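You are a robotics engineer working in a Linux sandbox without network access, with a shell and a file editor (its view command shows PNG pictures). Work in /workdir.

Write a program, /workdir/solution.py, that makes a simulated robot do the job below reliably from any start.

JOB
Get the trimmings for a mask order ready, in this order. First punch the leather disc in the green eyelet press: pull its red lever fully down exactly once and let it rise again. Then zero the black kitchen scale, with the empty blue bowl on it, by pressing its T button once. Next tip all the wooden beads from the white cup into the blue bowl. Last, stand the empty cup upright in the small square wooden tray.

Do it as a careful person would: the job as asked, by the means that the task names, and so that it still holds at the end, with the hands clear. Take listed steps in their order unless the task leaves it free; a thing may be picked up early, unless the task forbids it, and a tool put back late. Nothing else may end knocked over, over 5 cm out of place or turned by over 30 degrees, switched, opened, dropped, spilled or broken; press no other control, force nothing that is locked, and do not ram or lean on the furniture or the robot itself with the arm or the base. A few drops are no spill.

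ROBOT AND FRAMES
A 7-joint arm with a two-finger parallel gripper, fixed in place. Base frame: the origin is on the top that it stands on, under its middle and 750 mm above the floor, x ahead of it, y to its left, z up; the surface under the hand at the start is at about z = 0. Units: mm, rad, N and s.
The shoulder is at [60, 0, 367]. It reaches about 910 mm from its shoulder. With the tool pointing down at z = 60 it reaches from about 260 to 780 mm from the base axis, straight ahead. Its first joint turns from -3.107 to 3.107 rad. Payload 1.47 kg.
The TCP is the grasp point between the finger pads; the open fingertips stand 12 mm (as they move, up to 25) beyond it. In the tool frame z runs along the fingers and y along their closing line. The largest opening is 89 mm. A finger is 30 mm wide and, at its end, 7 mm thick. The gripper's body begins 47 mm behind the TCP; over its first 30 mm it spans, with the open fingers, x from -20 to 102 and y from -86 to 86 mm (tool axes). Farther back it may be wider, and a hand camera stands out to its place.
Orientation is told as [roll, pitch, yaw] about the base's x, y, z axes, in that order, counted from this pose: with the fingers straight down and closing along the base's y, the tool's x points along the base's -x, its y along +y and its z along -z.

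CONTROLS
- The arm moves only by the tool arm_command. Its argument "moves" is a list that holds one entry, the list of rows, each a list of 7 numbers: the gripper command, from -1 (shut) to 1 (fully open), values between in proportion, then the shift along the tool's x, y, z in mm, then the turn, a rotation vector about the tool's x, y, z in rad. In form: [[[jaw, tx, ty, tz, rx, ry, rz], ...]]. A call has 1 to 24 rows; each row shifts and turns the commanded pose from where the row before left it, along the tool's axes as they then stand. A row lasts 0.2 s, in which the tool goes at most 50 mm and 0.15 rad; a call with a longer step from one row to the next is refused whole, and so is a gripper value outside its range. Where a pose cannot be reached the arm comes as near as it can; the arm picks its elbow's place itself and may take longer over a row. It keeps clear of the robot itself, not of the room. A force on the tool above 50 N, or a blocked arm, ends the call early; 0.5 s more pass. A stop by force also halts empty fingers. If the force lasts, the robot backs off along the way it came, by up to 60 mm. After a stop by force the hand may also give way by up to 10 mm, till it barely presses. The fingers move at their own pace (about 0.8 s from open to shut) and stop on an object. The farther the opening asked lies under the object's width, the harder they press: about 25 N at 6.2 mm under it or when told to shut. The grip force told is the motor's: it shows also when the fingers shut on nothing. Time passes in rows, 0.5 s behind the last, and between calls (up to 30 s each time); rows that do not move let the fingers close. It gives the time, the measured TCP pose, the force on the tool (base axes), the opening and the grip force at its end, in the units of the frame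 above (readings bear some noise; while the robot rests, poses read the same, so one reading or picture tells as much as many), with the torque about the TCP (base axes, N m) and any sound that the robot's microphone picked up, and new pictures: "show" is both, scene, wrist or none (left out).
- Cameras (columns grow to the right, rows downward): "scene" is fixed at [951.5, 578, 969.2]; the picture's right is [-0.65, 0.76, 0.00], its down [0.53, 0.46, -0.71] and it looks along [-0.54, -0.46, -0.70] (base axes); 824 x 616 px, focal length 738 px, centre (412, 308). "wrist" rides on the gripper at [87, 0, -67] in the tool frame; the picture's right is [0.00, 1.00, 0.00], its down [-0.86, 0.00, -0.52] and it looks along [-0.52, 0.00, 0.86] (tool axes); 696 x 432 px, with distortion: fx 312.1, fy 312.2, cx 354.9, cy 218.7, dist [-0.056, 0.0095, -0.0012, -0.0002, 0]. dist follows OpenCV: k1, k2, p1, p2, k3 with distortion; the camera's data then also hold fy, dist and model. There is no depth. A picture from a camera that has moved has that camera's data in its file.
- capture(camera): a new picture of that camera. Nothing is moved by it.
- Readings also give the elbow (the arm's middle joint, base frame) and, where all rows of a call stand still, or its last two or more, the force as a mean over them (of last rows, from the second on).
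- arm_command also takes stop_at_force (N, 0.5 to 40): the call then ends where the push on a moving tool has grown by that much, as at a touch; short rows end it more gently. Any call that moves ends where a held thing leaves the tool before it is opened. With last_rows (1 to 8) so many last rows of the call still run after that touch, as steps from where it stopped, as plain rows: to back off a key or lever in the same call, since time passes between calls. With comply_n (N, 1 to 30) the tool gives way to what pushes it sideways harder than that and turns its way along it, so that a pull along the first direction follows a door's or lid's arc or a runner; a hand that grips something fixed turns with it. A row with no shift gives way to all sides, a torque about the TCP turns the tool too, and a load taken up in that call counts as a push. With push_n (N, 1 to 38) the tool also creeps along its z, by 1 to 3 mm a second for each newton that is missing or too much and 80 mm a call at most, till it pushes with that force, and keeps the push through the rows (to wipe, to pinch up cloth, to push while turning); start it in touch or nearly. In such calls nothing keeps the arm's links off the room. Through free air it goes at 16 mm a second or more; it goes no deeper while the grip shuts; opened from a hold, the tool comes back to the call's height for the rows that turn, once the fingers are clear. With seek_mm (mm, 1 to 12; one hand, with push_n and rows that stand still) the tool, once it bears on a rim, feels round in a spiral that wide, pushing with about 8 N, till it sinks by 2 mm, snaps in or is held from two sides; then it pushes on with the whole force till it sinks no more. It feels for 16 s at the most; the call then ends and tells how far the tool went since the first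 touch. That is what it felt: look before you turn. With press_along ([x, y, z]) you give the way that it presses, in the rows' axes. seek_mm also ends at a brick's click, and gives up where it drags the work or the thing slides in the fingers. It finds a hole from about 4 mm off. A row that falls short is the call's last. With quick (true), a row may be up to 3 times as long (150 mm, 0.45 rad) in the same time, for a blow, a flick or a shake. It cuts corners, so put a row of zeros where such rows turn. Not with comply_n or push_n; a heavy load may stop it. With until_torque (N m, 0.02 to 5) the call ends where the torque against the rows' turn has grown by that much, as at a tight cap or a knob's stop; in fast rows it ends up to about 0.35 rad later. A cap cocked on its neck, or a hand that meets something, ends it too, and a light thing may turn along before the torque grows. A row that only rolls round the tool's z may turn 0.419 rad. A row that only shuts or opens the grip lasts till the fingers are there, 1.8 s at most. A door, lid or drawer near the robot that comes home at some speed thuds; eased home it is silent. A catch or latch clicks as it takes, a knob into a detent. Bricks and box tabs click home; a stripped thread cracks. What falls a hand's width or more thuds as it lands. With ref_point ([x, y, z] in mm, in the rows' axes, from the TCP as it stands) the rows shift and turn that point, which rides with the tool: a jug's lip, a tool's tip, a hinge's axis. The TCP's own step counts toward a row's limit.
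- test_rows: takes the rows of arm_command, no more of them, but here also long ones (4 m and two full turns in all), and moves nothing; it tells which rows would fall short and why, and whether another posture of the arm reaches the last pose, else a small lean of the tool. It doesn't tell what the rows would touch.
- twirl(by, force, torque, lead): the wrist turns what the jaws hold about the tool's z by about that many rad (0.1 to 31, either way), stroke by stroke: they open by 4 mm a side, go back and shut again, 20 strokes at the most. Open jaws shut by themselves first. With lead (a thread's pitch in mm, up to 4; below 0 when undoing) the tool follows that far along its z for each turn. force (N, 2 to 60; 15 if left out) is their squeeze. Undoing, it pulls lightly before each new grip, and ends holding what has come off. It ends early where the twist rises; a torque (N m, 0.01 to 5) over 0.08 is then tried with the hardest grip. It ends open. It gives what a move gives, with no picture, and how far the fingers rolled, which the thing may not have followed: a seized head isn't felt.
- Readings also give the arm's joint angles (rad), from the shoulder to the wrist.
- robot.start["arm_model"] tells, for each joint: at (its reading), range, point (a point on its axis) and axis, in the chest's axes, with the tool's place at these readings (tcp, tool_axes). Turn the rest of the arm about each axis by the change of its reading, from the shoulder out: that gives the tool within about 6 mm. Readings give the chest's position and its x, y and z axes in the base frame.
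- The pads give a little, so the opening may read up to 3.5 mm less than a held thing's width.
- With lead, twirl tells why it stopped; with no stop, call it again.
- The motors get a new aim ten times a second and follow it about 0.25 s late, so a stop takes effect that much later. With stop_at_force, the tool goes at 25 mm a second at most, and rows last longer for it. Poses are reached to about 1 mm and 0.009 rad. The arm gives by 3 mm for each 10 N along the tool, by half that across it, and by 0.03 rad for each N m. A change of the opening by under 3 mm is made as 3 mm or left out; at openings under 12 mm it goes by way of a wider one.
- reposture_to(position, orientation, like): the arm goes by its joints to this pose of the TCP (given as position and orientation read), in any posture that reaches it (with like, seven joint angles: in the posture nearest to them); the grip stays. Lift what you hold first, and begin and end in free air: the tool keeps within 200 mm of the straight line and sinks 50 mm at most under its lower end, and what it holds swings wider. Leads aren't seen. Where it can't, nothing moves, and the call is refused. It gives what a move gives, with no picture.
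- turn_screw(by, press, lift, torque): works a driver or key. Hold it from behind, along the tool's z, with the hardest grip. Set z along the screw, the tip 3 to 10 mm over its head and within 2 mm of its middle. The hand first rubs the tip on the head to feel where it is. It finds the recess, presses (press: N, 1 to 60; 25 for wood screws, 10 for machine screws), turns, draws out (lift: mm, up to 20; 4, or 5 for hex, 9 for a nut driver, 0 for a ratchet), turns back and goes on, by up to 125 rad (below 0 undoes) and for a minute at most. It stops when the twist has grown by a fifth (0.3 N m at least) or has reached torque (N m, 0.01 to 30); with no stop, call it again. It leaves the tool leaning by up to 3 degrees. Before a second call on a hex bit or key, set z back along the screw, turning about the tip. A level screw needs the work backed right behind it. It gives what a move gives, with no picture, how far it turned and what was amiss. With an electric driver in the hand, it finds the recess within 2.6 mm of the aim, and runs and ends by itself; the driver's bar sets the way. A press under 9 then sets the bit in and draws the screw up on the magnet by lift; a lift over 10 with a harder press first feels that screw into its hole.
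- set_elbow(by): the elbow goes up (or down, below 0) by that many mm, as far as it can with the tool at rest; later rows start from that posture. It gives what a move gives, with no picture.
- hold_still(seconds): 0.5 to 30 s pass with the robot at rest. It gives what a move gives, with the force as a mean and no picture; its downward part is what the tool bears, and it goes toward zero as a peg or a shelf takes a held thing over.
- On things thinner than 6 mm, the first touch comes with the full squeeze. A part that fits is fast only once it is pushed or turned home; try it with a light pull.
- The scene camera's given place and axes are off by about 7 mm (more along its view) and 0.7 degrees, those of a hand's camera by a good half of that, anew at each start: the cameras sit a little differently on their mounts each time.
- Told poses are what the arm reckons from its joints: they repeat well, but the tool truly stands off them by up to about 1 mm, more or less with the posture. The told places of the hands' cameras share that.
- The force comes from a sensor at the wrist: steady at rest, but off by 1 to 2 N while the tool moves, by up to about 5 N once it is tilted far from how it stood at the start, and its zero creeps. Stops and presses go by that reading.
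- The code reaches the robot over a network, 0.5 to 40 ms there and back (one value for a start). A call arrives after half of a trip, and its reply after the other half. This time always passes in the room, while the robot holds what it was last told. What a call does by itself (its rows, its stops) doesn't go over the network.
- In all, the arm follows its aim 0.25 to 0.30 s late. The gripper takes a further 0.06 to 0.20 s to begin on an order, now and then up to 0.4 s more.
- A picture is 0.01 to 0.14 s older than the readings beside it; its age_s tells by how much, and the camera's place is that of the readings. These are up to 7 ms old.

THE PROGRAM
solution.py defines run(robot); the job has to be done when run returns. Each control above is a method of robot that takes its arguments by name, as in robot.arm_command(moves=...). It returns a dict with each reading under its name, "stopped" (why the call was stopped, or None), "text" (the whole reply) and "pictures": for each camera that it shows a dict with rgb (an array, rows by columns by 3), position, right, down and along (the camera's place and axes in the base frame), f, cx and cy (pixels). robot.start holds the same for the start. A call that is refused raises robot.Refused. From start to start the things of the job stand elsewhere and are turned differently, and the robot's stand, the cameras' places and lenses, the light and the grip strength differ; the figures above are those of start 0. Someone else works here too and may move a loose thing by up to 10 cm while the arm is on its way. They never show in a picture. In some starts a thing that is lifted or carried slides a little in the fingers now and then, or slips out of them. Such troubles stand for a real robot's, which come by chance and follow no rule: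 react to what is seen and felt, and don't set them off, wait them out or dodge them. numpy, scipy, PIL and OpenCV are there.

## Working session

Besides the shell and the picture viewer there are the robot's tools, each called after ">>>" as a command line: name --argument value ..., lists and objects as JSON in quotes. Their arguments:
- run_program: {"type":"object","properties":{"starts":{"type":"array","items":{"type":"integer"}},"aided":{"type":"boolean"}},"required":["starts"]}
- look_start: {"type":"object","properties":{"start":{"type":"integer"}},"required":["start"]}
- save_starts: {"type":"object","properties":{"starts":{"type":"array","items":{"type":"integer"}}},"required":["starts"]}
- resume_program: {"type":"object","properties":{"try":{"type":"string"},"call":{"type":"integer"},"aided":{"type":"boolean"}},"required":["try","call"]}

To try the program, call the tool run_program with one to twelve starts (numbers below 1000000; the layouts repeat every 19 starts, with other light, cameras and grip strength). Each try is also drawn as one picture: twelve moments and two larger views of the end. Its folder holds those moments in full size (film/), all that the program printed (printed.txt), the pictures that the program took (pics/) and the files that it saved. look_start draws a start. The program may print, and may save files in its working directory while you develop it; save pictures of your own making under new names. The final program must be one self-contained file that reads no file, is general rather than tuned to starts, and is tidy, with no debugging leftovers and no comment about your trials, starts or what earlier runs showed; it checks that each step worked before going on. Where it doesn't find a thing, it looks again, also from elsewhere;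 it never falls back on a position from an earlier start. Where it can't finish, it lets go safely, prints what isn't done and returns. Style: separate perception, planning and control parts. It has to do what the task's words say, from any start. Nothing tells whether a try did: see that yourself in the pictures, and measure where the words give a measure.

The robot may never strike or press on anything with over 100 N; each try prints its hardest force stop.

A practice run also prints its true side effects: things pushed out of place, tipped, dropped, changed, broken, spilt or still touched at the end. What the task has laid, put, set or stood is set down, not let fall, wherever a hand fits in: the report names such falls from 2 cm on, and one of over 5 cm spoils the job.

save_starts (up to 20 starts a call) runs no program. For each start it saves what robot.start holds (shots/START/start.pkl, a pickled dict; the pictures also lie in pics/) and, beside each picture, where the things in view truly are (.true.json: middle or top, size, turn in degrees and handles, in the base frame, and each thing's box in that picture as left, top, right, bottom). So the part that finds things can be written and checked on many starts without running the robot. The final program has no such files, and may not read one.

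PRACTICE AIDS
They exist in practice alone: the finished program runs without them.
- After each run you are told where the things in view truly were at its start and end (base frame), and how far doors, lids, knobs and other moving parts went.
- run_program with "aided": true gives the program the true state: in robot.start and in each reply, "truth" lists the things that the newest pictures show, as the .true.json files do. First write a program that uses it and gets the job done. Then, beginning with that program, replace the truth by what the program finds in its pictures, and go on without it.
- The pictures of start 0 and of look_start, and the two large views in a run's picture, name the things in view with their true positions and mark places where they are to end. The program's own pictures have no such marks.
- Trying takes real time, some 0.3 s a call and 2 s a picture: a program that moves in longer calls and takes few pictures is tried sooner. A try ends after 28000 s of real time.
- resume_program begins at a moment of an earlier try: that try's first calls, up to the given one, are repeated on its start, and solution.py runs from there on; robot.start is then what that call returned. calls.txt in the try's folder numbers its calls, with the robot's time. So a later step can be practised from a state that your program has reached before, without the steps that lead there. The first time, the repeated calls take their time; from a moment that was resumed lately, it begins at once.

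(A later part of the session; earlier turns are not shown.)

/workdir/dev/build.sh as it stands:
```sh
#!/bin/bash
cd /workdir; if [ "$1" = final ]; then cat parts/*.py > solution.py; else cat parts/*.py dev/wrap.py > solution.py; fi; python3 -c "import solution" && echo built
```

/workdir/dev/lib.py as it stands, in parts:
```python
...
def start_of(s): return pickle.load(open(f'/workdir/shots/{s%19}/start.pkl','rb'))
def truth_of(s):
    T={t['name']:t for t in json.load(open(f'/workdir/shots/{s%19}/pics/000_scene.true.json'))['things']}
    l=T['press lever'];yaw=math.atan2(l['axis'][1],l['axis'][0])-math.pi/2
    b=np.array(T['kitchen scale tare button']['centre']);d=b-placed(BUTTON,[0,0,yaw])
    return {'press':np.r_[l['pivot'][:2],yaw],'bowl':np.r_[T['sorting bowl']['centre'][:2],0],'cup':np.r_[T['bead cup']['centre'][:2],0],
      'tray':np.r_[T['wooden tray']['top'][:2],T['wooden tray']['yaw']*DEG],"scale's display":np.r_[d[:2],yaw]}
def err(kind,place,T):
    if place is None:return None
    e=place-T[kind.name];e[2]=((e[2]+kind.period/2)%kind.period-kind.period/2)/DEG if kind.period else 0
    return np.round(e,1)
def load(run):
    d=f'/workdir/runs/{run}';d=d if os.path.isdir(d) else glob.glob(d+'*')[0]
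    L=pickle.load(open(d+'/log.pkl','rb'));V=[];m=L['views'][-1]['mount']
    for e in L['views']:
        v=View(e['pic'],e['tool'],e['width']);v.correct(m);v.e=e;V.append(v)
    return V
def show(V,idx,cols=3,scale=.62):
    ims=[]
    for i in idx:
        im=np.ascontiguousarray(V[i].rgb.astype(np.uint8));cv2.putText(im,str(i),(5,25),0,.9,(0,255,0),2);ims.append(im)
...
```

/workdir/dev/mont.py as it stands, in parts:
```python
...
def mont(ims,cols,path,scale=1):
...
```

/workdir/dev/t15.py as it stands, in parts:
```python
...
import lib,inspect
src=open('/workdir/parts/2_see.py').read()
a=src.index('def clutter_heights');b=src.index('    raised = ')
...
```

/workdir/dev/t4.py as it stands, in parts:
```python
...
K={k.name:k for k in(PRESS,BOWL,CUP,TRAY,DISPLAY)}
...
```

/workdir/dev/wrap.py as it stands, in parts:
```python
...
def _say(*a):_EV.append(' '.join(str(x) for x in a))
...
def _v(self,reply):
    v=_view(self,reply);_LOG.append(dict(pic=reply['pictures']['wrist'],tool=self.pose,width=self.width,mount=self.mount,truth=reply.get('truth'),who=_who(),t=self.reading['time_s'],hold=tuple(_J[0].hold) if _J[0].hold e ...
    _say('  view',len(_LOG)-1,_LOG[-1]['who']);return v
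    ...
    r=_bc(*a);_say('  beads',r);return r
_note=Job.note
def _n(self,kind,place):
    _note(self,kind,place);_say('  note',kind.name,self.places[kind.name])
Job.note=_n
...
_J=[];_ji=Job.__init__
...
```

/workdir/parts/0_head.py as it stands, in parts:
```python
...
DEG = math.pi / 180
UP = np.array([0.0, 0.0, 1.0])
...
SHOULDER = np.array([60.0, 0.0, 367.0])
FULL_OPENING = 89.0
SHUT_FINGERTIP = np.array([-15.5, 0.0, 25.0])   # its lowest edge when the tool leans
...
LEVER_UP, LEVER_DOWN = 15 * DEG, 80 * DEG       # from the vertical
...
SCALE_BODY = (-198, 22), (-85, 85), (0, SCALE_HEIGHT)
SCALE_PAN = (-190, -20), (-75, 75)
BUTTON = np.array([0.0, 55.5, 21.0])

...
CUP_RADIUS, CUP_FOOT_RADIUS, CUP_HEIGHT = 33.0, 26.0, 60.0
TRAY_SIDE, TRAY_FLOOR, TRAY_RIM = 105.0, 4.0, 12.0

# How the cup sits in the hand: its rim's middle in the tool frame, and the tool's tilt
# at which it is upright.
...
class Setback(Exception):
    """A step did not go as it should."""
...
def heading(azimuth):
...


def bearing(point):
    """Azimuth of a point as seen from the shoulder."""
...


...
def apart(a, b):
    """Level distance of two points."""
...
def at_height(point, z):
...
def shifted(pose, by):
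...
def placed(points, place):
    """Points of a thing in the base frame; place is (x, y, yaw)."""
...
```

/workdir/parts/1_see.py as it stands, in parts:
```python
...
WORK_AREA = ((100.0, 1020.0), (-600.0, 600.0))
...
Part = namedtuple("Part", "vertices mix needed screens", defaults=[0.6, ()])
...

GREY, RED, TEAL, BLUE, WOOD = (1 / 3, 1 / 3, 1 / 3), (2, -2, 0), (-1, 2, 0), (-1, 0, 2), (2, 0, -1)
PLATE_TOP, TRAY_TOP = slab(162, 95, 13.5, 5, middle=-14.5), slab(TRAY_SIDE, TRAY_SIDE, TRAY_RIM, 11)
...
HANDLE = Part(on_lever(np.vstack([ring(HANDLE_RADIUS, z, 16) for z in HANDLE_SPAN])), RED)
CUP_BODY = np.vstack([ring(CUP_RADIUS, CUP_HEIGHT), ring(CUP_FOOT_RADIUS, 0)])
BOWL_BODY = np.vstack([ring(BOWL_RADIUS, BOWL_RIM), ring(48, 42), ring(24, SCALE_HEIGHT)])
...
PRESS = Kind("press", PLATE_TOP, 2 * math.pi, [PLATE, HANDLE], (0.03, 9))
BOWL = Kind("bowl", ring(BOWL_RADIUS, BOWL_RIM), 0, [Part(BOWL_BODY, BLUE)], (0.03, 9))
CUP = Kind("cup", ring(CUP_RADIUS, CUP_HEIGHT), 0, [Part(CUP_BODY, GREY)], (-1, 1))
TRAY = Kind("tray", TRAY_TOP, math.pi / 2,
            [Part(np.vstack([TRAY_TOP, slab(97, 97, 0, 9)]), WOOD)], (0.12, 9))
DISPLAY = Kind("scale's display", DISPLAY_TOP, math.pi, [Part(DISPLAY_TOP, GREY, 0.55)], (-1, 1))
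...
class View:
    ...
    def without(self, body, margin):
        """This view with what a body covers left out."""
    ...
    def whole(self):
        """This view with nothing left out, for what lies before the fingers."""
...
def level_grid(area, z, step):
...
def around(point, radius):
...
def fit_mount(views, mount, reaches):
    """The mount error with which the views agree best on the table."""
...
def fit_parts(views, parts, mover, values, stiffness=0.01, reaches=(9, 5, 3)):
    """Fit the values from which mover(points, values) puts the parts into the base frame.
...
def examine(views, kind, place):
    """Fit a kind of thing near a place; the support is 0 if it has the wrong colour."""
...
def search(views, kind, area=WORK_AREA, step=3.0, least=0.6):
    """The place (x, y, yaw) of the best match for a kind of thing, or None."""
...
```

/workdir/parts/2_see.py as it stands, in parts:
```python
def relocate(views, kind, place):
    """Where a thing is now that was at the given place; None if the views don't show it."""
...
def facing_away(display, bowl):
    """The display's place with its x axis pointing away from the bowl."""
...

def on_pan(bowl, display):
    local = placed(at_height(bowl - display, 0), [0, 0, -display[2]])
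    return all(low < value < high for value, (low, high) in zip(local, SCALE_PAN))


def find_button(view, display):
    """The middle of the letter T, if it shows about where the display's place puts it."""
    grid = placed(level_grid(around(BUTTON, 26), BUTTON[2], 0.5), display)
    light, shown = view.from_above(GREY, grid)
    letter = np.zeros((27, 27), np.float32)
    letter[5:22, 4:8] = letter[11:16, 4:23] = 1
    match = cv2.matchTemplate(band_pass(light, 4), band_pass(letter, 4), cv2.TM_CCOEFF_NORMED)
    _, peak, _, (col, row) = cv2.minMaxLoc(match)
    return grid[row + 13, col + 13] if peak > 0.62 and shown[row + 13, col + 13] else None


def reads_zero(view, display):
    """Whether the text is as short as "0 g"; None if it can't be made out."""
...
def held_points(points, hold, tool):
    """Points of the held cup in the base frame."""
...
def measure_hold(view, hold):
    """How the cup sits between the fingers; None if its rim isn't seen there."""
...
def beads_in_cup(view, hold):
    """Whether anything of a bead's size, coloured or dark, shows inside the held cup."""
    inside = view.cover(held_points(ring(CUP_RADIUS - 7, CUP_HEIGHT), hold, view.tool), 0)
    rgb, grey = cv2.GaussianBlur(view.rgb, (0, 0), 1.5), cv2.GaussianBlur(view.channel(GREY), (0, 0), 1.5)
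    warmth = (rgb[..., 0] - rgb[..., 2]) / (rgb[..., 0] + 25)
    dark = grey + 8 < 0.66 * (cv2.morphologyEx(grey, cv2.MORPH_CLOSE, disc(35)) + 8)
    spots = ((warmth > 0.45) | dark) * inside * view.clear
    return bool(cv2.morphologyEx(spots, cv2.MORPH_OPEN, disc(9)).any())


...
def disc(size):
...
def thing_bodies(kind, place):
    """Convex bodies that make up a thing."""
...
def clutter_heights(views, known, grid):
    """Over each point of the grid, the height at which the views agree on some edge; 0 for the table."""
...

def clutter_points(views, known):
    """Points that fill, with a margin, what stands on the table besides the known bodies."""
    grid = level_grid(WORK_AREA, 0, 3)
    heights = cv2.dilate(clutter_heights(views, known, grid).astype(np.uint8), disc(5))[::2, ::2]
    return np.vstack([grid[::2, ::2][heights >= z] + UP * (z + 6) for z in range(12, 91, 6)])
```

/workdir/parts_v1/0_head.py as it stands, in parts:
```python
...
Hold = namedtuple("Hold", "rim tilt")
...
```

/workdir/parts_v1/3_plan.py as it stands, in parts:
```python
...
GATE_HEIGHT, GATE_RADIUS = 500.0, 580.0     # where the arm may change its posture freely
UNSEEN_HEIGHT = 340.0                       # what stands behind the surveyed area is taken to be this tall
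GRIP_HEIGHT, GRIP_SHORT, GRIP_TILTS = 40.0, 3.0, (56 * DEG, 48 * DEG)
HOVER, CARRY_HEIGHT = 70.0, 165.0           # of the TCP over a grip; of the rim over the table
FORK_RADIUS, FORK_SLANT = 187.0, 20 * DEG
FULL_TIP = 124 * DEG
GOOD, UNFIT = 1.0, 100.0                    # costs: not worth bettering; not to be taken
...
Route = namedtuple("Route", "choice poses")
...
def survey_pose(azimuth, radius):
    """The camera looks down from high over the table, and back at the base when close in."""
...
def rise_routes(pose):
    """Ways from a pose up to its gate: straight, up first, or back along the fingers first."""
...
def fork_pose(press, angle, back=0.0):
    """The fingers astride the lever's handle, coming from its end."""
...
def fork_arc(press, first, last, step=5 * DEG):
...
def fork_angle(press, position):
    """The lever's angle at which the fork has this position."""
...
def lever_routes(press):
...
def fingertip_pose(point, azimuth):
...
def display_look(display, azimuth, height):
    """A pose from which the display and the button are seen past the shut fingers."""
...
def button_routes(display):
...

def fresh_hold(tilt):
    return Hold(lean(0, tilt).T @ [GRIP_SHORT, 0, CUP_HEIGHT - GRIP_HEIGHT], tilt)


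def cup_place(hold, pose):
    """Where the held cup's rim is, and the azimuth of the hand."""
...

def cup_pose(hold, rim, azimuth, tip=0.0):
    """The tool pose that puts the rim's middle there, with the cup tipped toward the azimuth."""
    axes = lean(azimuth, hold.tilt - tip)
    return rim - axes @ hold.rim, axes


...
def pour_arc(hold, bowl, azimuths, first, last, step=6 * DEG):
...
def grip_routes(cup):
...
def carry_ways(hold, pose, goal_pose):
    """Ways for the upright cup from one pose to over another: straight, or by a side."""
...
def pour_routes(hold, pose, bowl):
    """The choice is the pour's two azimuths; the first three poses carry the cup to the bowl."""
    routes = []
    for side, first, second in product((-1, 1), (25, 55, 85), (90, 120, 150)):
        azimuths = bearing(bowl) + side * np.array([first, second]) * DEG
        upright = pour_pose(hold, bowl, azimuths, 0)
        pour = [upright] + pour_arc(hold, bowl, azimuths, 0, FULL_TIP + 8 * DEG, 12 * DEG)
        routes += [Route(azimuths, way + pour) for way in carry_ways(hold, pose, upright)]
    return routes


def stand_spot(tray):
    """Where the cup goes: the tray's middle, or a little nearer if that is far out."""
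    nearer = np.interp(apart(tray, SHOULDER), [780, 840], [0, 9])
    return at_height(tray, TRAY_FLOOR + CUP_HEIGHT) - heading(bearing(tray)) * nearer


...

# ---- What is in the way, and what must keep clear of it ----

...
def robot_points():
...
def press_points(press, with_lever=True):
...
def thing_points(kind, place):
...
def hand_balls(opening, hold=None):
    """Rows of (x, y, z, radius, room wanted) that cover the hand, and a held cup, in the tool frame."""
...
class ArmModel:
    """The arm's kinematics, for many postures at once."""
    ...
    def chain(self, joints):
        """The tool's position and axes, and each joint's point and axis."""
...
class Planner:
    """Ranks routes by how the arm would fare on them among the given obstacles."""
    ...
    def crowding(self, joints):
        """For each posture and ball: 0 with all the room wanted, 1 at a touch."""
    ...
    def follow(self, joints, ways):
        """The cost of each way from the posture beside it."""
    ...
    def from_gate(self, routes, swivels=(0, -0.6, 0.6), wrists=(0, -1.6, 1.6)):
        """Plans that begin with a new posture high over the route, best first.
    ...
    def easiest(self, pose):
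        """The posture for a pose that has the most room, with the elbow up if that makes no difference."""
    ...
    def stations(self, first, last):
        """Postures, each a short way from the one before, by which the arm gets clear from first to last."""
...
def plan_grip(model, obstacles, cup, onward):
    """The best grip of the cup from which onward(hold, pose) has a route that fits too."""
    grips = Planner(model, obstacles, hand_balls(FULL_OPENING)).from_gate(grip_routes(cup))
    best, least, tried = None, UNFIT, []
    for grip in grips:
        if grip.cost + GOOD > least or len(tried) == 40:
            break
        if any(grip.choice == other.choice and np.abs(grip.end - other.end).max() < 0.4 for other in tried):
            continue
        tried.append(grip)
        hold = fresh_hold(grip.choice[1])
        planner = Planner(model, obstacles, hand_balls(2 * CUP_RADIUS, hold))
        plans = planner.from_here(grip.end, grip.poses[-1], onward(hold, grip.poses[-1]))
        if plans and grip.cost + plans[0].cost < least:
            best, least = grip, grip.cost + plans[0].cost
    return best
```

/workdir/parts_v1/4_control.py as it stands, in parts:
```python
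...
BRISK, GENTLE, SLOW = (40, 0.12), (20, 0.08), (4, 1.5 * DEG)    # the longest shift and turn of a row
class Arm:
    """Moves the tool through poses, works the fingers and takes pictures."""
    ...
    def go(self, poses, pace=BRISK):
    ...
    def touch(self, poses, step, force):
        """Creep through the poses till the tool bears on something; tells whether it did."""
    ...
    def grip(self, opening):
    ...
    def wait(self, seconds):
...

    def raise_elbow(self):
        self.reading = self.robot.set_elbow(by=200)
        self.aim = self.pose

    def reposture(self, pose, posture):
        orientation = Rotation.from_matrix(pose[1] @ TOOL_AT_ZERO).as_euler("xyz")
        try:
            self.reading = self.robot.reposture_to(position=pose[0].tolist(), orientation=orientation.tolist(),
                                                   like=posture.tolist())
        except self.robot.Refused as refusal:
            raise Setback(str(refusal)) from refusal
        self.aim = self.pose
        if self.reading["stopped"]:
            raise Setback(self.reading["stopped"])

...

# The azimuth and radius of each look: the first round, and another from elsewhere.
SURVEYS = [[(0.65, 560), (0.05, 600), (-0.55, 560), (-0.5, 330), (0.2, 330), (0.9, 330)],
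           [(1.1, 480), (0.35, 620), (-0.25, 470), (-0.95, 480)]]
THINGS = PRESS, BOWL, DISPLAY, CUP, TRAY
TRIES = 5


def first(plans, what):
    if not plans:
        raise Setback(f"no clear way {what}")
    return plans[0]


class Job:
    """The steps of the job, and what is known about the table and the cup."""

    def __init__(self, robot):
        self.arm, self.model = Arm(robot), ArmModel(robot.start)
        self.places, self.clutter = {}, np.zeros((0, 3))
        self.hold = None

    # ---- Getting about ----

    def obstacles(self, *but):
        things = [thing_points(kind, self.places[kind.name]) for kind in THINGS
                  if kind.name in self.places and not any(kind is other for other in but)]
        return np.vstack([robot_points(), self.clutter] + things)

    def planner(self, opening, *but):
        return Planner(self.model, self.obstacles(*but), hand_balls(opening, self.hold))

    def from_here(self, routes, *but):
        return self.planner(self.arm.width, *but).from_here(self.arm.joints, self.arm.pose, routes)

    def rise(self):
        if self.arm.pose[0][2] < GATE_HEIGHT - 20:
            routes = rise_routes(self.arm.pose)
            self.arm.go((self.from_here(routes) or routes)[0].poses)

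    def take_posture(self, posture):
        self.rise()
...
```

```bash
cd /workdir && python3 - <<'E'
def edit(p,pairs):
    s=open(p).read()
    for a,b in pairs:
        assert a in s,(p,a)
        s=s.replace(a,b)
    open(p,'w').write(s)
edit('parts/2_see.py',[('< 0.66 * (cv2','< 0.52 * (cv2'),('warmth > 0.45','warmth > 0.39'),('peak > 0.62','peak > 0.56')])
edit('parts/3_plan.py',[
('FULL_TIP = 124 * DEG','FULL_TIP, UTMOST_TIP = 124 * DEG, 132 * DEG'),
('0, FULL_TIP + 8 * DEG, 12 * DEG)','0, UTMOST_TIP, 12 * DEG)'),
('''def fresh_hold(tilt):''','''def peek_routes(display, azimuth):
    """Ways to poses from which the display is seen under a bowl that overhangs it."""
    return [Route(None, [shifted(display_look(display, azimuth, 110), heading(display[2] + turn) * out)])
            for turn, out in product((0, -0.5, 0.5), (150, 190))]


def fresh_hold(tilt):'''),
('''def cup_pose(hold, rim''','''def cup_tip(hold, pose):
    """How far the held cup is tipped."""
    return hold.tilt - math.atan2(pose[1][2, 0], -pose[1][2, 2])


def cup_pose(hold, rim'''),
])
s=open('parts/3_plan.py').read()
a=s.index('def stand_spot');b=s.index('# ---- What is in the way')
s=s[:a]+'''def tray_spot(tray):
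    """Where the cup's rim goes: over the tray's middle, or a little nearer if that is far out."""
    nearer = np.interp(apart(tray, SHOULDER), [780, 840], [0, 9])
    return at_height(tray, TRAY_FLOOR + CUP_HEIGHT) - heading(bearing(tray)) * nearer


def stand_routes(hold, spot, pose=None, short=170):
    """Ways to stand the cup on a spot; the choice is the hand's azimuth there.

    The last three poses: short of the spot, so that it shows beyond the cup; over it; on it.
    """
    routes = []
    for azimuth in bearing(spot) + np.arange(-180, 180, 15) * DEG:
        rims = at_height(spot - heading(azimuth) * short, CARRY_HEIGHT), spot + UP * HOVER, spot
        poses = [cup_pose(hold, rim, azimuth) for rim in rims]
        ways = [[]] if pose is None else carry_ways(hold, pose, poses[0])
        routes += [Route(azimuth, way + poses) for way in ways]
    return routes


'''+s[b:]
open('parts/3_plan.py','w').write(s)
edit('parts/2_see.py',[('''def on_pan(bowl, display):
    local = placed(at_height(bowl - display, 0), [0, 0, -display[2]])
    return all(low < value < high for value, (low, high) in zip(local, SCALE_PAN))
''','''def lies_within(point, place, area):
    """Whether a point lies in an area that is told in the frame of a thing at the given place."""
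    local = placed(at_height(point - place, 0), [0, 0, -place[2]])
    return all(low < value < high for value, (low, high) in zip(local, area))
''')])
edit('parts/0_head.py',[('''TRAY_SIDE, TRAY_FLOOR, TRAY_RIM = 105.0, 4.0, 12.0
''','''TRAY_SIDE, TRAY_FLOOR, TRAY_RIM = 105.0, 4.0, 12.0
TRAY_MIDDLE = (-20, 20), (-20, 20)              # where the cup's foot is clear of the rim
'''),('''SCALE_PAN = (-190, -20), (-75, 75)
''','''SCALE_PAN = (-190, -20), (-75, 75)              # where the bowl's middle may be
''')])
s=open('parts/4_control.py').read()
a=s.index('    def raise_elbow');b=s.index('    def reposture')
s=s[:a]+s[b:]
s=s[:s.index('# The azimuth and radius of each look')]
s+='''# The azimuth and radius of each look: the first round, and another from elsewhere.
SURVEYS = [[(0.65, 560), (0.05, 600), (-0.55, 560), (-0.5, 330), (0.2, 330), (0.9, 330)],
           [(1.1, 480), (0.35, 620), (-0.25, 470), (-0.95, 480)]]
THINGS = PRESS, BOWL, DISPLAY, CUP, TRAY
TRIES = 5


def best(plans, what):
    if not plans:
        raise Setback(f"no clear way {what}")
    return plans[0]


class Job:
    """The steps of the job, and what is known about the table and the cup."""

    def __init__(self, robot):
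        self.arm, self.model = Arm(robot), ArmModel(robot.start)
        self.places, self.clutter, self.overview = {}, np.zeros((0, 3)), []
        self.hold = None

    # ---- Getting about ----

    def obstacles(self, *but):
        things = [thing_points(kind, place) for kind, place in self.places.items()
                  if kind not in but and not (kind is CUP and self.hold)]
        return np.vstack([robot_points(), self.clutter] + things)

    def planner(self, *but):
        return Planner(self.model, self.obstacles(*but), hand_balls(self.arm.width, self.hold))

    def from_here(self, routes, *but):
        return self.planner(*but).from_here(self.arm.joints, self.arm.pose, routes)

    def rise(self):
        if self.arm.pose[0][2] < GATE_HEIGHT - 20:
            routes = rise_routes(self.arm.pose)
            self.arm.go((self.from_here(routes) or routes)[0].poses)

    def take_posture(self, posture):
        self.rise()
        for station in self.planner().stations(self.arm.joints, posture):
            position, axes, _, _ = self.model.chain(station[None])
            self.arm.reposture((position[0], axes[0]), station)

    def enter(self, plan):
        """Take the plan's posture high up, and come down to its first pose."""
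        self.take_posture(plan.posture)
        self.arm.go(plan.poses[:1])

    # ---- Looking ----

    def look(self):
        """A view with the held cup left out; also measures how that sits in the hand."""
        view = self.arm.look()
        if self.hold is None:
            return view
        if not self.has_cup():
            raise Setback("the cup slipped out")
        self.hold = measure_hold(view, self.hold) or self.hold
        return view.without(held_points(CUP_BODY, self.hold, view.tool), 10)

    def look_around(self, looks):
        views = []
        for look in looks:
            self.take_posture(self.planner().easiest(survey_pose(*look)))
            views.append(self.look())
        return views

    def past_bowl(self, view):
        return view.without(placed(BOWL_BODY, self.places[BOWL]), 4)

    def note(self, kind, place):
        self.places[kind] = facing_away(place, self.places[BOWL]) if kind is DISPLAY else place

    def find(self, views, kinds):
        """Search the views for things; gives those that they don't show."""
        missing = []
        for kind in kinds:
            if kind is not DISPLAY:
                place = search(views, kind)
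            elif BOWL not in missing:
                place = search([self.past_bowl(view) for view in views], kind, around(self.places[BOWL], 170), 1.5)
            else:
                place = None
            if place is None:
                missing.append(kind)
            else:
                self.note(kind, place)
        return missing

    def seek(self, *kinds):
        """Look for things from high up, and from elsewhere if need be."""
        for looks in SURVEYS:
            kinds = self.find(self.look_around(looks), kinds)
            if not kinds:
                return
        raise Setback("found no " + " and no ".join(kind.name for kind in kinds))

    def recheck(self, views, kind):
        """Bring a thing's place up to date; gives how far that changed, or infinity if it isn't seen."""
        before = self.places[kind]
        place = relocate(views, kind, before)
        if place is None:
            return math.inf
        self.note(kind, place)
        return apart(place, before)

    def survey(self):
        self.overview = [self.arm.view(self.arm.robot.start)] + self.look_around(SURVEYS[0])
        self.arm.mount = fit_mount(self.overview, self.arm.mount, (16, 5))
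        missing = self.find(self.overview, THINGS)
        if missing:
            self.seek(*missing)
        known = [body for kind, place in self.places.items() for body in thing_bodies(kind, place)]
        self.clutter = clutter_points(self.overview, known)

    # ---- The press ----

    def approach_lever(self):
        """Come before the lever's end, and make sure that it is there."""
        for _ in range(TRIES):
            press = self.places[PRESS]
            obstacles = np.vstack([self.obstacles(PRESS), press_points(press, with_lever=False)])
            planner = Planner(self.model, obstacles, hand_balls(FORK_WIDE))
            self.enter(best(planner.from_gate(lever_routes(press)), "to the lever"))
            view = self.look()
            if lever_is_up([view], press):
                self.recheck(self.overview + [view], PRESS)
                return self.places[PRESS]
            self.overview = []
            self.seek(PRESS)
        raise Setback("the lever was not seen from close by")

    def pull_lever(self):
        arm, press = self.arm, self.approach_lever()
        arm.opening = FORK_WIDE
        arm.go([fork_pose(press, LEVER_UP, 60), fork_pose(press, LEVER_UP)], GENTLE)
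        try:
            arm.grip(FORK_NARROW)
            arm.go(fork_arc(press, LEVER_UP, LEVER_DOWN - 3 * DEG), GENTLE)
            for _ in range(3):
                arc = fork_arc(press, fork_angle(press, arm.aim[0]), LEVER_DOWN + 8 * DEG, DEG)
                if arm.touch(arc, 1.7, 13) and fork_angle(press, arm.pose[0]) > LEVER_DOWN - 1.5 * DEG:
                    break
            else:
                raise Setback("the lever's stop was not felt")
        finally:
            arm.go(fork_arc(press, fork_angle(press, arm.aim[0]), LEVER_UP), GENTLE)
            arm.grip(FORK_WIDE)
            arm.go([fork_pose(press, LEVER_UP, 100)], GENTLE)
            arm.grip(FULL_OPENING)
        if not lever_is_up([self.look()], press) and not lever_is_up(self.look_around(SURVEYS[0]), press):
            raise Setback("the lever is not seen to be up again")

    # ---- The scale ----

    def sight_button(self, azimuth):
        """Come closer look by look; gives the button's place, or None if something has changed."""
        for height in (190, 90):
            self.arm.go([display_look(self.places[DISPLAY], azimuth, height)])
            view = self.look()
            if 12 < self.recheck([view], BOWL) < math.inf:
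                return None
            view = self.past_bowl(view)
            button = find_button(view, self.places[DISPLAY])
            if button is None and self.recheck([view], DISPLAY) > 12:
                return None
        return placed(BUTTON, self.places[DISPLAY]) if button is None else button

    def approach_button(self):
        """Come close to the button, from another side if it doesn't show; gives it and the hand's azimuth."""
        tried = []
        for _ in range(TRIES):
            self.rise()
            self.arm.grip(0)
            plans = self.planner().from_gate(button_routes(self.places[DISPLAY]))
            fresh = [plan for plan in plans if all(abs(plan.choice - azimuth) > 0.2 for azimuth in tried)]
            plan = best(fresh or plans, "to the T button")
            self.enter(plan)
            button = self.sight_button(plan.choice)
            if button is not None:
                return button, plan.choice
            tried.append(plan.choice)
            self.arm.grip(FULL_OPENING)
            self.seek(BOWL, DISPLAY)
        raise Setback("the T button was not seen from close by")

    def press_button(self, button, azimuth):
        """Tells whether the fingertip was stopped at the button's height."""
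        arm = self.arm
        arm.go([fingertip_pose(button + UP * height, azimuth) for height in (60, 7)], GENTLE)
        for _ in range(3):
            touched = arm.touch([fingertip_pose(button - UP * 12, azimuth)], 0.9, 6)
            height = (arm.pose[0] + arm.pose[1] @ SHUT_FINGERTIP - button)[2]
            if not touched or height < 2:
                break
        arm.go([fingertip_pose(button + UP * 60, azimuth), display_look(self.places[DISPLAY], azimuth, 90)], GENTLE)
        return touched and height < 2

    def shows_zero(self, azimuth):
        """Whether the display reads zero; None if it can't be read from here or from beside it."""
        for _ in range(2):
            self.arm.wait(3)
            view = self.look()
            self.recheck([view], BOWL)
            view = self.past_bowl(view)
            sighting = examine([view], DISPLAY, self.places[DISPLAY])
            zero = reads_zero(view, sighting.place) if sighting.support > 0.6 else None
            peeks = self.from_here(peek_routes(self.places[DISPLAY], azimuth)) if zero is None else []
            if not peeks:
                return zero
            self.arm.go(peeks[0].poses)
        return None

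    def zero_scale(self):
        for _ in range(2):
            button, azimuth = self.approach_button()
            if not lies_within(self.places[BOWL], self.places[DISPLAY], SCALE_PAN):
                raise Setback("the bowl is not on the scale")
            felt = self.press_button(button, azimuth)
            zero = self.shows_zero(azimuth)
            if zero or (zero is None and felt):
                return
        raise Setback("the scale does not read zero")

    # ---- The cup ----

    def has_cup(self):
        if self.arm.width < 2 * CUP_FOOT_RADIUS - 6:
            self.hold = None
        return self.hold is not None

    def close_on_cup(self, azimuth, tilt):
        """From over the cup, go down round it look by look, and grip it if it stays where it is."""
        arm, hold = self.arm, fresh_hold(tilt)
        for height, allowed in ((HOVER, 8), (45, 5)):
            moved = self.recheck([self.look()], CUP)
            if moved > allowed:
                return moved
            pose = cup_pose(hold, at_height(self.places[CUP], CUP_HEIGHT), azimuth)
            arm.go([shifted(pose, UP * height), shifted(pose, UP * 45)], GENTLE)
        if not arm.touch([pose], 5, 8):
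            seen = measure_hold(arm.look(), hold)
            if seen is not None and np.linalg.norm(seen.rim - hold.rim) < 8:
                arm.grip(0)
                self.hold = seen
        if not self.has_cup():
            arm.grip(FULL_OPENING)
            arm.go([shifted(pose, UP * HOVER)], GENTLE)
            return self.recheck([self.look()], CUP)
        return 0

    def take_cup(self, onward):
        """Grip the cup so that one of the routes from onward(hold, pose) can follow."""
        for _ in range(TRIES):
            plan = plan_grip(self.model, self.obstacles(CUP), self.places[CUP], onward)
            if plan is None:
                raise Setback("no clear way to the cup")
            self.rise()
            self.arm.grip(FULL_OPENING)
            self.enter(plan)
            moved = self.close_on_cup(*plan.choice)
            if self.has_cup():
                return
            if moved == math.inf:
                self.seek(CUP)
        raise Setback("the cup could not be taken")

    def carry_to(self, spot, short):
        """Bring the upright cup to over a spot, or so far short of it; gives the hand's azimuth."""
        plans = self.from_here(stand_routes(self.hold, spot, self.arm.pose, short), TRAY)
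        if plans:
            self.arm.go(plans[0].poses[:-2], GENTLE)
        elif not beads_in_cup(self.look().whole(), self.hold):
            plans = self.planner(TRAY).from_gate(stand_routes(self.hold, spot, None, short))
            self.enter(best(plans, "to stand the cup"))
        return best(plans, "to stand the cup").choice

    def set_down(self, spot, azimuth):
        """Lower the cup and let go, if it comes to stand at the height that is due; tells whether it did."""
        arm = self.arm
        for height in (HOVER, 16):
            arm.go([cup_pose(self.hold, spot + UP * height, azimuth)], GENTLE)
            self.look()
        for _ in range(3):
            arm.touch([cup_pose(self.hold, spot - UP * 12, azimuth)], 1.2, 3)
            rim = cup_place(self.hold, arm.pose)[0]
            if rim[2] < spot[2] + 4.5:
                arm.grip(FULL_OPENING)
                self.hold, self.places[CUP] = None, at_height(rim, 0)
                break
        arm.go([shifted(arm.pose, UP * HOVER)], GENTLE)
        return self.hold is None

    def let_go(self):
        """Stand a held cup back where it was taken, and draw the hand up."""
        if self.has_cup():
            spot = at_height(self.places[CUP], CUP_HEIGHT)
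            if not self.set_down(spot, self.carry_to(spot, 0)):
                raise Setback("the cup could not be put back")
        self.arm.grip(FULL_OPENING)
        self.rise()

    def with_cup(self, step):
        """Do a step with the cup; after a setback, free the hand, look afresh and begin it again."""
        for _ in range(TRIES - 1):
            try:
                return step()
            except Setback as setback:
                print(f"Trying again: {setback}.")
                self.let_go()
                self.seek(BOWL, CUP, TRAY)
        return step()

    # ---- The beads ----

    def tip(self, azimuths, last, pace):
        first = cup_tip(self.hold, self.arm.aim)
        self.arm.go(pour_arc(self.hold, self.places[BOWL], azimuths, first, last), pace)
        return self.look()

    def approach_bowl(self):
        """Bring the cup over the bowl, tipped but not yet pouring; gives the pour's azimuths."""
        for _ in range(TRIES):
            plan = best(self.from_here(pour_routes(self.hold, self.arm.pose, self.places[BOWL])), "to pour")
            self.arm.go(plan.poses[:1], GENTLE)
            self.look()
            self.arm.go(plan.poses[1:4], GENTLE)
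            aimed = self.places[BOWL]
            moved = self.recheck([self.tip(plan.choice, 45 * DEG, GENTLE)], BOWL)
            if moved < 15:
                return plan.choice
            self.arm.go(pour_arc(self.hold, aimed, plan.choice, 45 * DEG, 0), GENTLE)
            if moved == math.inf:
                break
        raise Setback("the bowl is not where it was")

    def empty_cup(self, azimuths):
        """Tip the cup over, and again further while beads are seen in it; tells whether it is empty."""
        self.tip(azimuths, 62 * DEG, (10, 3 * DEG))
        self.tip(azimuths, 100 * DEG, SLOW)
        for last in (FULL_TIP, UTMOST_TIP, UTMOST_TIP):
            self.tip(azimuths, last, SLOW)
            self.arm.wait(1)
            if not beads_in_cup(self.tip(azimuths, 45 * DEG, GENTLE).whole(), self.hold):
                return True
            self.tip(azimuths, 80 * DEG, GENTLE)
        return False

    def pour(self):
        self.take_cup(lambda hold, pose: pour_routes(hold, pose, self.places[BOWL]))
        azimuths, hold = self.approach_bowl(), self.hold
        try:
            return self.empty_cup(azimuths)
        finally:
            self.arm.go(pour_arc(hold, self.places[BOWL], azimuths, cup_tip(hold, self.arm.aim), 0), GENTLE)

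    def tip_beads(self):
        if not self.with_cup(self.pour):
            print("Not sure that all beads are out: something still shows in the cup.")

    # ---- The tray ----

    def cup_in_tray(self):
        view = self.look()
        if self.recheck([view], CUP) == math.inf:
            self.seek(CUP, TRAY)
        elif self.recheck([view.without(placed(CUP_BODY, self.places[CUP]) + UP * TRAY_FLOOR, 4)], TRAY) == math.inf:
            self.seek(TRAY)
        return lies_within(self.places[CUP], self.places[TRAY], TRAY_MIDDLE)

    def stand(self):
        for _ in range(TRIES):
            if not self.has_cup():
                self.take_cup(lambda hold, pose: stand_routes(hold, tray_spot(self.places[TRAY]), pose))
            azimuth = self.carry_to(tray_spot(self.places[TRAY]), 170)
            moved = self.recheck([self.look()], TRAY)
            if moved == math.inf:
                self.seek(TRAY)
            elif moved < 12 and self.set_down(tray_spot(self.places[TRAY]), azimuth):
                self.arm.go([shifted(self.arm.pose, UP * 70)], GENTLE)
                if self.cup_in_tray():
                    return
        raise Setback("the cup does not stand in the tray")

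    def stand_cup(self):
        self.with_cup(self.stand)


def run(robot):
    job = Job(robot)
    steps = [("find the things", job.survey), ("punch the leather disc", job.pull_lever),
             ("zero the scale", job.zero_scale), ("tip the beads into the bowl", job.tip_beads),
             ("stand the cup in the tray", job.stand_cup)]
    try:
        while steps:
            steps[0][1]()
            steps.pop(0)
    except (Setback, robot.Refused) as setback:
        print(f"Stopped: {setback}. Not done: {'; '.join(name for name, _ in steps)}.")
    try:
        job.let_go()
    except (Setback, robot.Refused) as setback:
        print(f"The hand is not drawn clear: {setback}.")
'''
open('parts/4_control.py','w').write(s)
edit('parts/3_plan.py',[('FORK_RADIUS, FORK_SLANT = 187.0, 20 * DEG\n','FORK_RADIUS, FORK_SLANT = 187.0, 20 * DEG   # where and how the fingers straddle the lever\nFORK_WIDE, FORK_NARROW = 58.0, 34.0         # their openings on the way there and in the pull\n')])
edit('dev/wrap.py',[("places=dict(_J[0].places)","places={k.name:p for k,p in _J[0].places.items()}"),("kind.name,self.places[kind.name]","kind.name,self.places[kind]"),
("_note=Job.note","""_fb=find_button
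def find_button(*a):
    r=_fb(*a);_say('  button',r);return r
_lu=lever_is_up
def lever_is_up(*a):
    r=_lu(*a);_say('  lever_up',r);return r
_note=Job.note""")])
E
dev/build.sh; cd dev; cat > t18.py <<'E'
from t4 import *
runs=sorted(os.path.basename(d) for d in glob.glob('/workdir/runs/01*_start*') if os.path.exists(d+'/log.pkl'))
for r in runs:
    V=load(r);s=int(r.split('start')[1]);T=truth_of(s);pl=V[7].e['places']
    o=[fit_parts([v], [HANDLE], lambda points, by: placed(points, pl['press'] + [*by, 0]), np.zeros(2)) for v in V[7:9]]
    v=V[-1];c=examine([v],CUP,v.e['places']['cup']);t=examine([v.without(placed(CUP_BODY,c.place)+UP*4,4)],TRAY,pl['tray'])
    S=V[:7];known=[b for n in pl for b in thing_bodies(K[n],pl[n])];cl=clutter_points(S,known)
    d=search([x.without(placed(BOWL_BODY,pl['bowl']),4) for x in S],DISPLAY,around(pl['bowl'],170),1.5)
    M=ArmModel(start_of(s));obs=np.vstack([robot_points(),cl]+[thing_points(K[n],pl[n]) for n in pl if n!='cup']);t0=time.time()
    g=plan_grip(M,obs,pl['cup'],lambda h,p:pour_routes(h,p,pl['bowl']))
    print(r,[(a,b) for a,b in o],round(c.support,2),round(t.support,2),err(DISPLAY,d,T),len(cl),g and (round(g.cost,2),np.array(g.choice)/DEG),round(time.time()-t0))
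E
python3 t18.py | sed 's/np.float64//g;s/array//g'
```

```text
built
010_start11 [(([ 0.04, -0.87]), ([1.])), (([-0.01, -0.64]), ([0.97]))] 0.85 0.93 [-1.2 -0.8 -0.1] 9736 ((0.79), ([45., 56.])) 5
010_start13 [(([-1.17,  0.  ]), ([0.93])), (([-1.14,  0.22]), ([1.]))] 0.97 1.0 [ 0.  -1.  -0.5] 6412 ((1.88), ([-60.,  56.])) 10
010_start15 [(([-0.23, -1.04]), ([1.])), (([ 0.2 , -0.82]), ([1.]))] 1.0 0.98 [ 1.2  0.3 -0.5] 5189 ((0.47), ([90., 56.])) 11
010_start3 [(([-0.89, -0.74]), ([1.])), (([-0.76, -0.34]), ([0.97]))] 0.33 1.0 [ 1.  -0.1 -0.3] 5435 ((0.37), ([105.,  56.])) 12
010_start6 [(([ 0.53, -1.74]), ([1.])), (([ 0.89, -1.73]), ([0.98]))] 0.0 1.0 [-0.5 -0.6 -0.6] 5592 ((0.52), ([135.,  56.])) 9
010_start7 [(([ 0.08, -0.23]), ([1.])), (([-0.3 , -0.16]), ([1.]))] 1.0 0.94 [ 0.9 -0.5 -0.5] 7807 ((7.91), ([-180.,   56.])) 4
```

```bash
cd /workdir/dev && grep "grip plan" ../runs/010_start7/events.txt | cut -c1-200; cat > t19.py <<'E'
from t4 import *
V=load('010_start7');pl=V[7].e['places'];S=V[:7];known=[b for n in pl for b in thing_bodies(K[n],pl[n])];cl=clutter_points(S,known)
M=ArmModel(start_of(7))
for c in (cl,cl[:0]):
  obs=np.vstack([robot_points(),c]+[thing_points(K[n],pl[n]) for n in pl if n!='cup']);P=Planner(M,obs,hand_balls(89))
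  seen=set();n=0
  for g in P.from_gate(grip_routes(pl['cup'])):
    if g.choice in seen:continue
    seen.add(g.choice);h=fresh_hold(g.choice[1]);pp=Planner(M,obs,hand_balls(66,h)).from_here(g.end,g.poses[-1],pour_routes(h,g.poses[-1],pl['bowl']))
    cr=P.crowding(g.end[None])[0];print(np.array(g.choice)/DEG,round(g.cost,2),round(cr.max(),2),cr.argmax(),pp and round(pp[0].cost,2),g.end);n+=1
    if n>6:break
  print()
ims=[load(r)[i].rgb.astype(np.uint8) for r,i in (('010_start3',-1),('010_start6',-1),('010_start7',12),('010_start7',13))]
mont(ims,2,'/workdir/pics/m.png',.8)
E
python3 t19.py
```

```text
  grip plan (np.float64(0.49), array([135.,  56.]), array([-1.17,  0.91,  2.1 ,  2.14,  0.19,  1.27, -1.36]), array([-0.74,  1.16,  0.88,  2.51, -0.25,  0.49, -2.03])) 4.1
[-90.  48.] 5.4 0.6 2 10.69 [ 1.29  0.74 -0.12  2.01 -0.23  1.19  2.92]
[-90.  56.] 6.14 0.56 2 7.77 [ 1.32  0.86 -0.12  1.87 -0.23  1.36  2.92]
[-180.   48.] 7.54 0.91 3 [] [ 0.16  0.76  0.49  2.17  0.17  0.98 -2.63]
[-180.   56.] 7.78 0.87 3 [] [ 0.15  0.87  0.48  2.05  0.17  1.13 -2.65]
[-105.   48.] 9.33 0.91 19 [] [ 1.48  0.82 -0.4   1.95  0.12  1.25  2.82]

[165.  48.] 0.35 0.0 0 [] [ 0.16  0.69  0.43  2.29  0.43  0.86 -2.69]
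[165.  56.] 0.37 0.0 0 [] [ 0.01  0.83  0.52  2.19  0.31  0.97 -2.63]
[150.  56.] 0.47 0.0 0 1.93 [-0.55  1.09  0.86  2.36 -0.15  0.73 -2.18]
[150.  48.] 0.48 0.0 0 5.56 [-0.46  0.94  0.85  2.45 -0.08  0.59 -2.19]
[135.  56.] 0.49 0.0 0 0.93 [-0.74  1.16  0.88  2.51 -0.25  0.49 -2.03]
[135.  48.] 0.5 0.0 0 5.04 [-0.6   0.97  0.88  2.59 -0.05  0.35 -2.1 ]
[120.  48.] 2.2 0.29 30 5.96 [ 1.94 -1.62 -2.25  2.59 -1.46  0.67 -1.04]
```

View /workdir/pics/m.png

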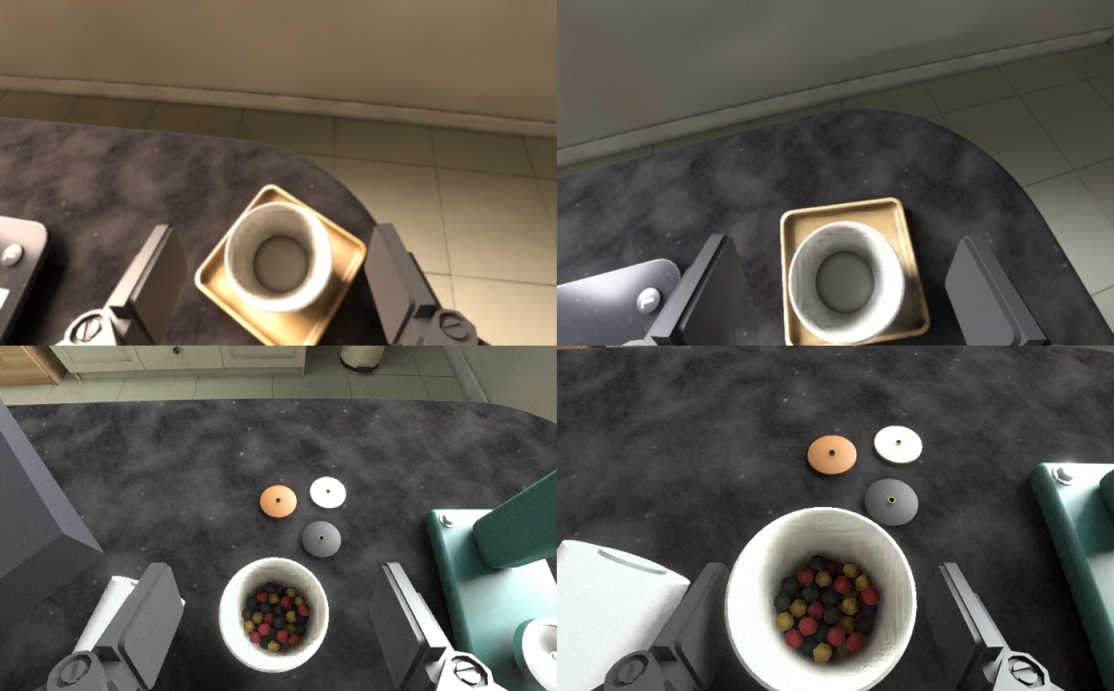

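```bash
cd /workdir && cat > dev/ed.py <<'E'
def edit(p,pairs):
    p='/workdir/'+p;s=open(p).read()
    for a,b in pairs:
        assert a in s,(p,a)
        s=s.replace(a,b)
    open(p,'w').write(s)
def between(p,a,b,new):
    p='/workdir/'+p;s=open(p).read();i=s.index(a);j=s.index(b,i) if b else len(s)
    open(p,'w').write(s[:i]+new+s[j:])
E
cd dev && python3 - <<'E'
from ed import *
between('parts/2_see.py','def clutter_points',None,'''def clutter_points(views, known):
    """Points that fill what stands on the table besides the known bodies; tall things get a margin."""
    grid = level_grid(WORK_AREA, 0, 3)
    heights, points = clutter_heights(views, known, grid), []
    for z in range(12, 91, 6):
        filled = cv2.dilate((heights >= z).astype(np.uint8), disc(7 if z >= 60 else 1))
        points.append(grid[::2, ::2][filled[::2, ::2] > 0] + UP * (z + 4))
    return np.vstack(points)
''')
edit('parts/1_see.py',[('GREY, RED, TEAL, BLUE, WOOD = (1 / 3, 1 / 3, 1 / 3), (2, -2, 0), (-1, 2, 0), (-1, 0, 2), (2, 0, -1)','GREY, WHITE = (1 / 3, 1 / 3, 1 / 3), (0, 0, 1)\nRED, TEAL, BLUE, WOOD = (2, -2, 0), (-1, 2, 0), (-1, 0, 2), (2, 0, -1)'),
('[Part(CUP_BODY, GREY)], (-1, 1))','[Part(CUP_BODY, WHITE)], (-1, 1))')])
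edit('parts/3_plan.py',[('GRIP_HEIGHT, GRIP_SHORT, GRIP_TILTS = 40.0, 3.0, (56 * DEG, 48 * DEG)\n','GRIP_HEIGHT, GRIP_SHORT = 40.0, 2.0         # of the TCP: over the table; short of the cup\'s axis\nGRIP_OPENING, GRIP_TILTS = 81.0, (56 * DEG, 48 * DEG)\n'),
('hand_balls(FULL_OPENING)).from_gate(grip','hand_balls(GRIP_OPENING)).from_gate(grip')])
edit('parts/4_control.py',[('''            self.arm.grip(FULL_OPENING)
            self.enter(plan)
            moved = self.close''','''            self.arm.grip(GRIP_OPENING)
            self.enter(plan)
            moved = self.close'''),('''            arm.grip(FULL_OPENING)
            arm.go([shifted(pose, UP * HOVER)], GENTLE)''','''            arm.grip(GRIP_OPENING)
            arm.go([shifted(pose, UP * HOVER)], GENTLE)'''),
('''            if button is None and self.recheck([view], DISPLAY) > 12:
                return None
''','''            moved = self.recheck([view], DISPLAY) if button is None else 0
            if moved == math.inf:
                self.arm.grip(FULL_OPENING)
                self.seek(BOWL, DISPLAY)
            if moved > 12:
                return None
'''),('''            tried.append(plan.choice)
            self.arm.grip(FULL_OPENING)
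            self.seek(BOWL, DISPLAY)
''','''            tried.append(plan.choice)
''')])
E
sed -i 's/hand_balls(89)/hand_balls(81)/;s/for c in (cl,cl\[:0\])/for c in (cl,)/' t19.py; python3 t19.py; cat > t20.py <<'E'
from t4 import *
runs=sorted(os.path.basename(d) for d in glob.glob('/workdir/runs/0[01][078]*_start*') if os.path.exists(d+'/log.pkl'))
for r in runs:
    V=load(r);s=int(r.split('start')[1]);T=truth_of(s);S=[v for v in V if v.e['who'].endswith('survey')]
    c=search(S,CUP);o=[err(CUP,c,T),examine(S,CUP,c).support]
    v=V[-1]
    if 'stand' in v.e['who']:o.append(examine([v],CUP,v.e['places']['cup']).support)
    hs=[]
    for v in V:
        if v.e.get('hold'):
            h=Hold(*v.e['hold']);hs.append(fit_parts([v.whole()],CUP.parts,lambda p,x:held_points(p,Hold(x,h.tilt),v.tool),h.rim,reaches=(24,12,6,3))[1][0])
    print(r,o[0],np.array(o[1:]),np.array(hs).round(1))
E
python3 t20.py
```

```text
[-180.   48.] 2.83 0.21 3 [] [ 0.16  0.76  0.49  2.18  0.17  0.98 -2.63]
[165.  48.] 3.1 0.52 3 [] [ 0.18  0.68  0.41  2.29  0.45  0.87 -2.7 ]
[165.  56.] 3.15 0.51 3 [] [ 0.01  0.83  0.52  2.2   0.32  0.97 -2.63]
[-180.   56.] 3.52 0.19 3 [] [ 0.15  0.86  0.48  2.06  0.17  1.13 -2.65]
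[-90.  48.] 6.79 0.23 2 11.56 [ 1.29  0.74 -0.12  2.02 -0.23  1.18  2.92]
[-90.  56.] 7.47 0.29 19 7.96 [ 1.32  0.85 -0.12  1.88 -0.23  1.35  2.92]
[150.  48.] 8.83 0.92 7 9.43 [-0.46  0.94  0.85  2.45 -0.07  0.59 -2.19]

007_start0 [-0.5  1.1  0. ] [0.98 1.  ] [1.  0.9 0.9 0.8 0.9 0.9 1.  1.  0.9 0.9]
008_start1 [0.2 1.2 0. ] [0.99 0.95] [1.  1.  0.8 0.8 0.9 0.8 0.9 0.9 1.  1. ]
008_start11 [-1.8 -1.   0. ] [0.93] []
008_start13 [ 1.  -0.5  0. ] [0.95] []
008_start17 [0.3 0.9 0. ] [0.97 1.  ] [1.  1.  0.8 0.8 0.8 0.8 0.8 0.9 0.8 0.9]
008_start2 [0.3 0.1 0. ] [0.99 1.  ] [1.  1.  0.9 0.7 0.9 0.9 0.9 1.  1.  1. ]
008_start3 [1.  0.6 0. ] [0.94] []
008_start4 [0.3 0.4 0. ] [0.98 1.  ] [1.  1.  0.9 0.7 0.8 0.9 0.9 1.  0.9 0.9]
008_start6 [1.  0.3 0. ] [0.98] []
008_start7 [ 1.9 -1.1  0. ] [0.99] []
010_start11 [-2.2 -1.2  0. ] [0.93 0.98] [0.9 0.8 0.9 0.8 0.7 0.9 0.8 0.6 0.8 1.  1.  1. ]
010_start13 [ 0.8 -0.3  0. ] [0.98 1.  ] [0.9 0.8 0.9 0.8 0.4 0.8 0.9 0.9 0.9 1. ]
010_start15 [-0.5  1.   0. ] [0.99 1.  ] [1.  1.  0.9 0.8 0.9 0.9 1.  0.9 0.9 1. ]
010_start3 [0.8 1.3 0. ] [0.93 0.78] [1.  1.  0.8 0.8 0.9 0.9 0.9 1.  0.9 0.9]
010_start6 [ 0.1 -0.2  0. ] [0.84 0.25] [1.  0.9 0.7 0.9 0.9 0.7 0.9 0.9 1.  0.9]
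010_start7 [1.4 0.3 0. ] [0.99 1.  ] [1.  0.9 0.9 0.8 0.8 0.9 0.9 0.8 0.8 0.8]
```

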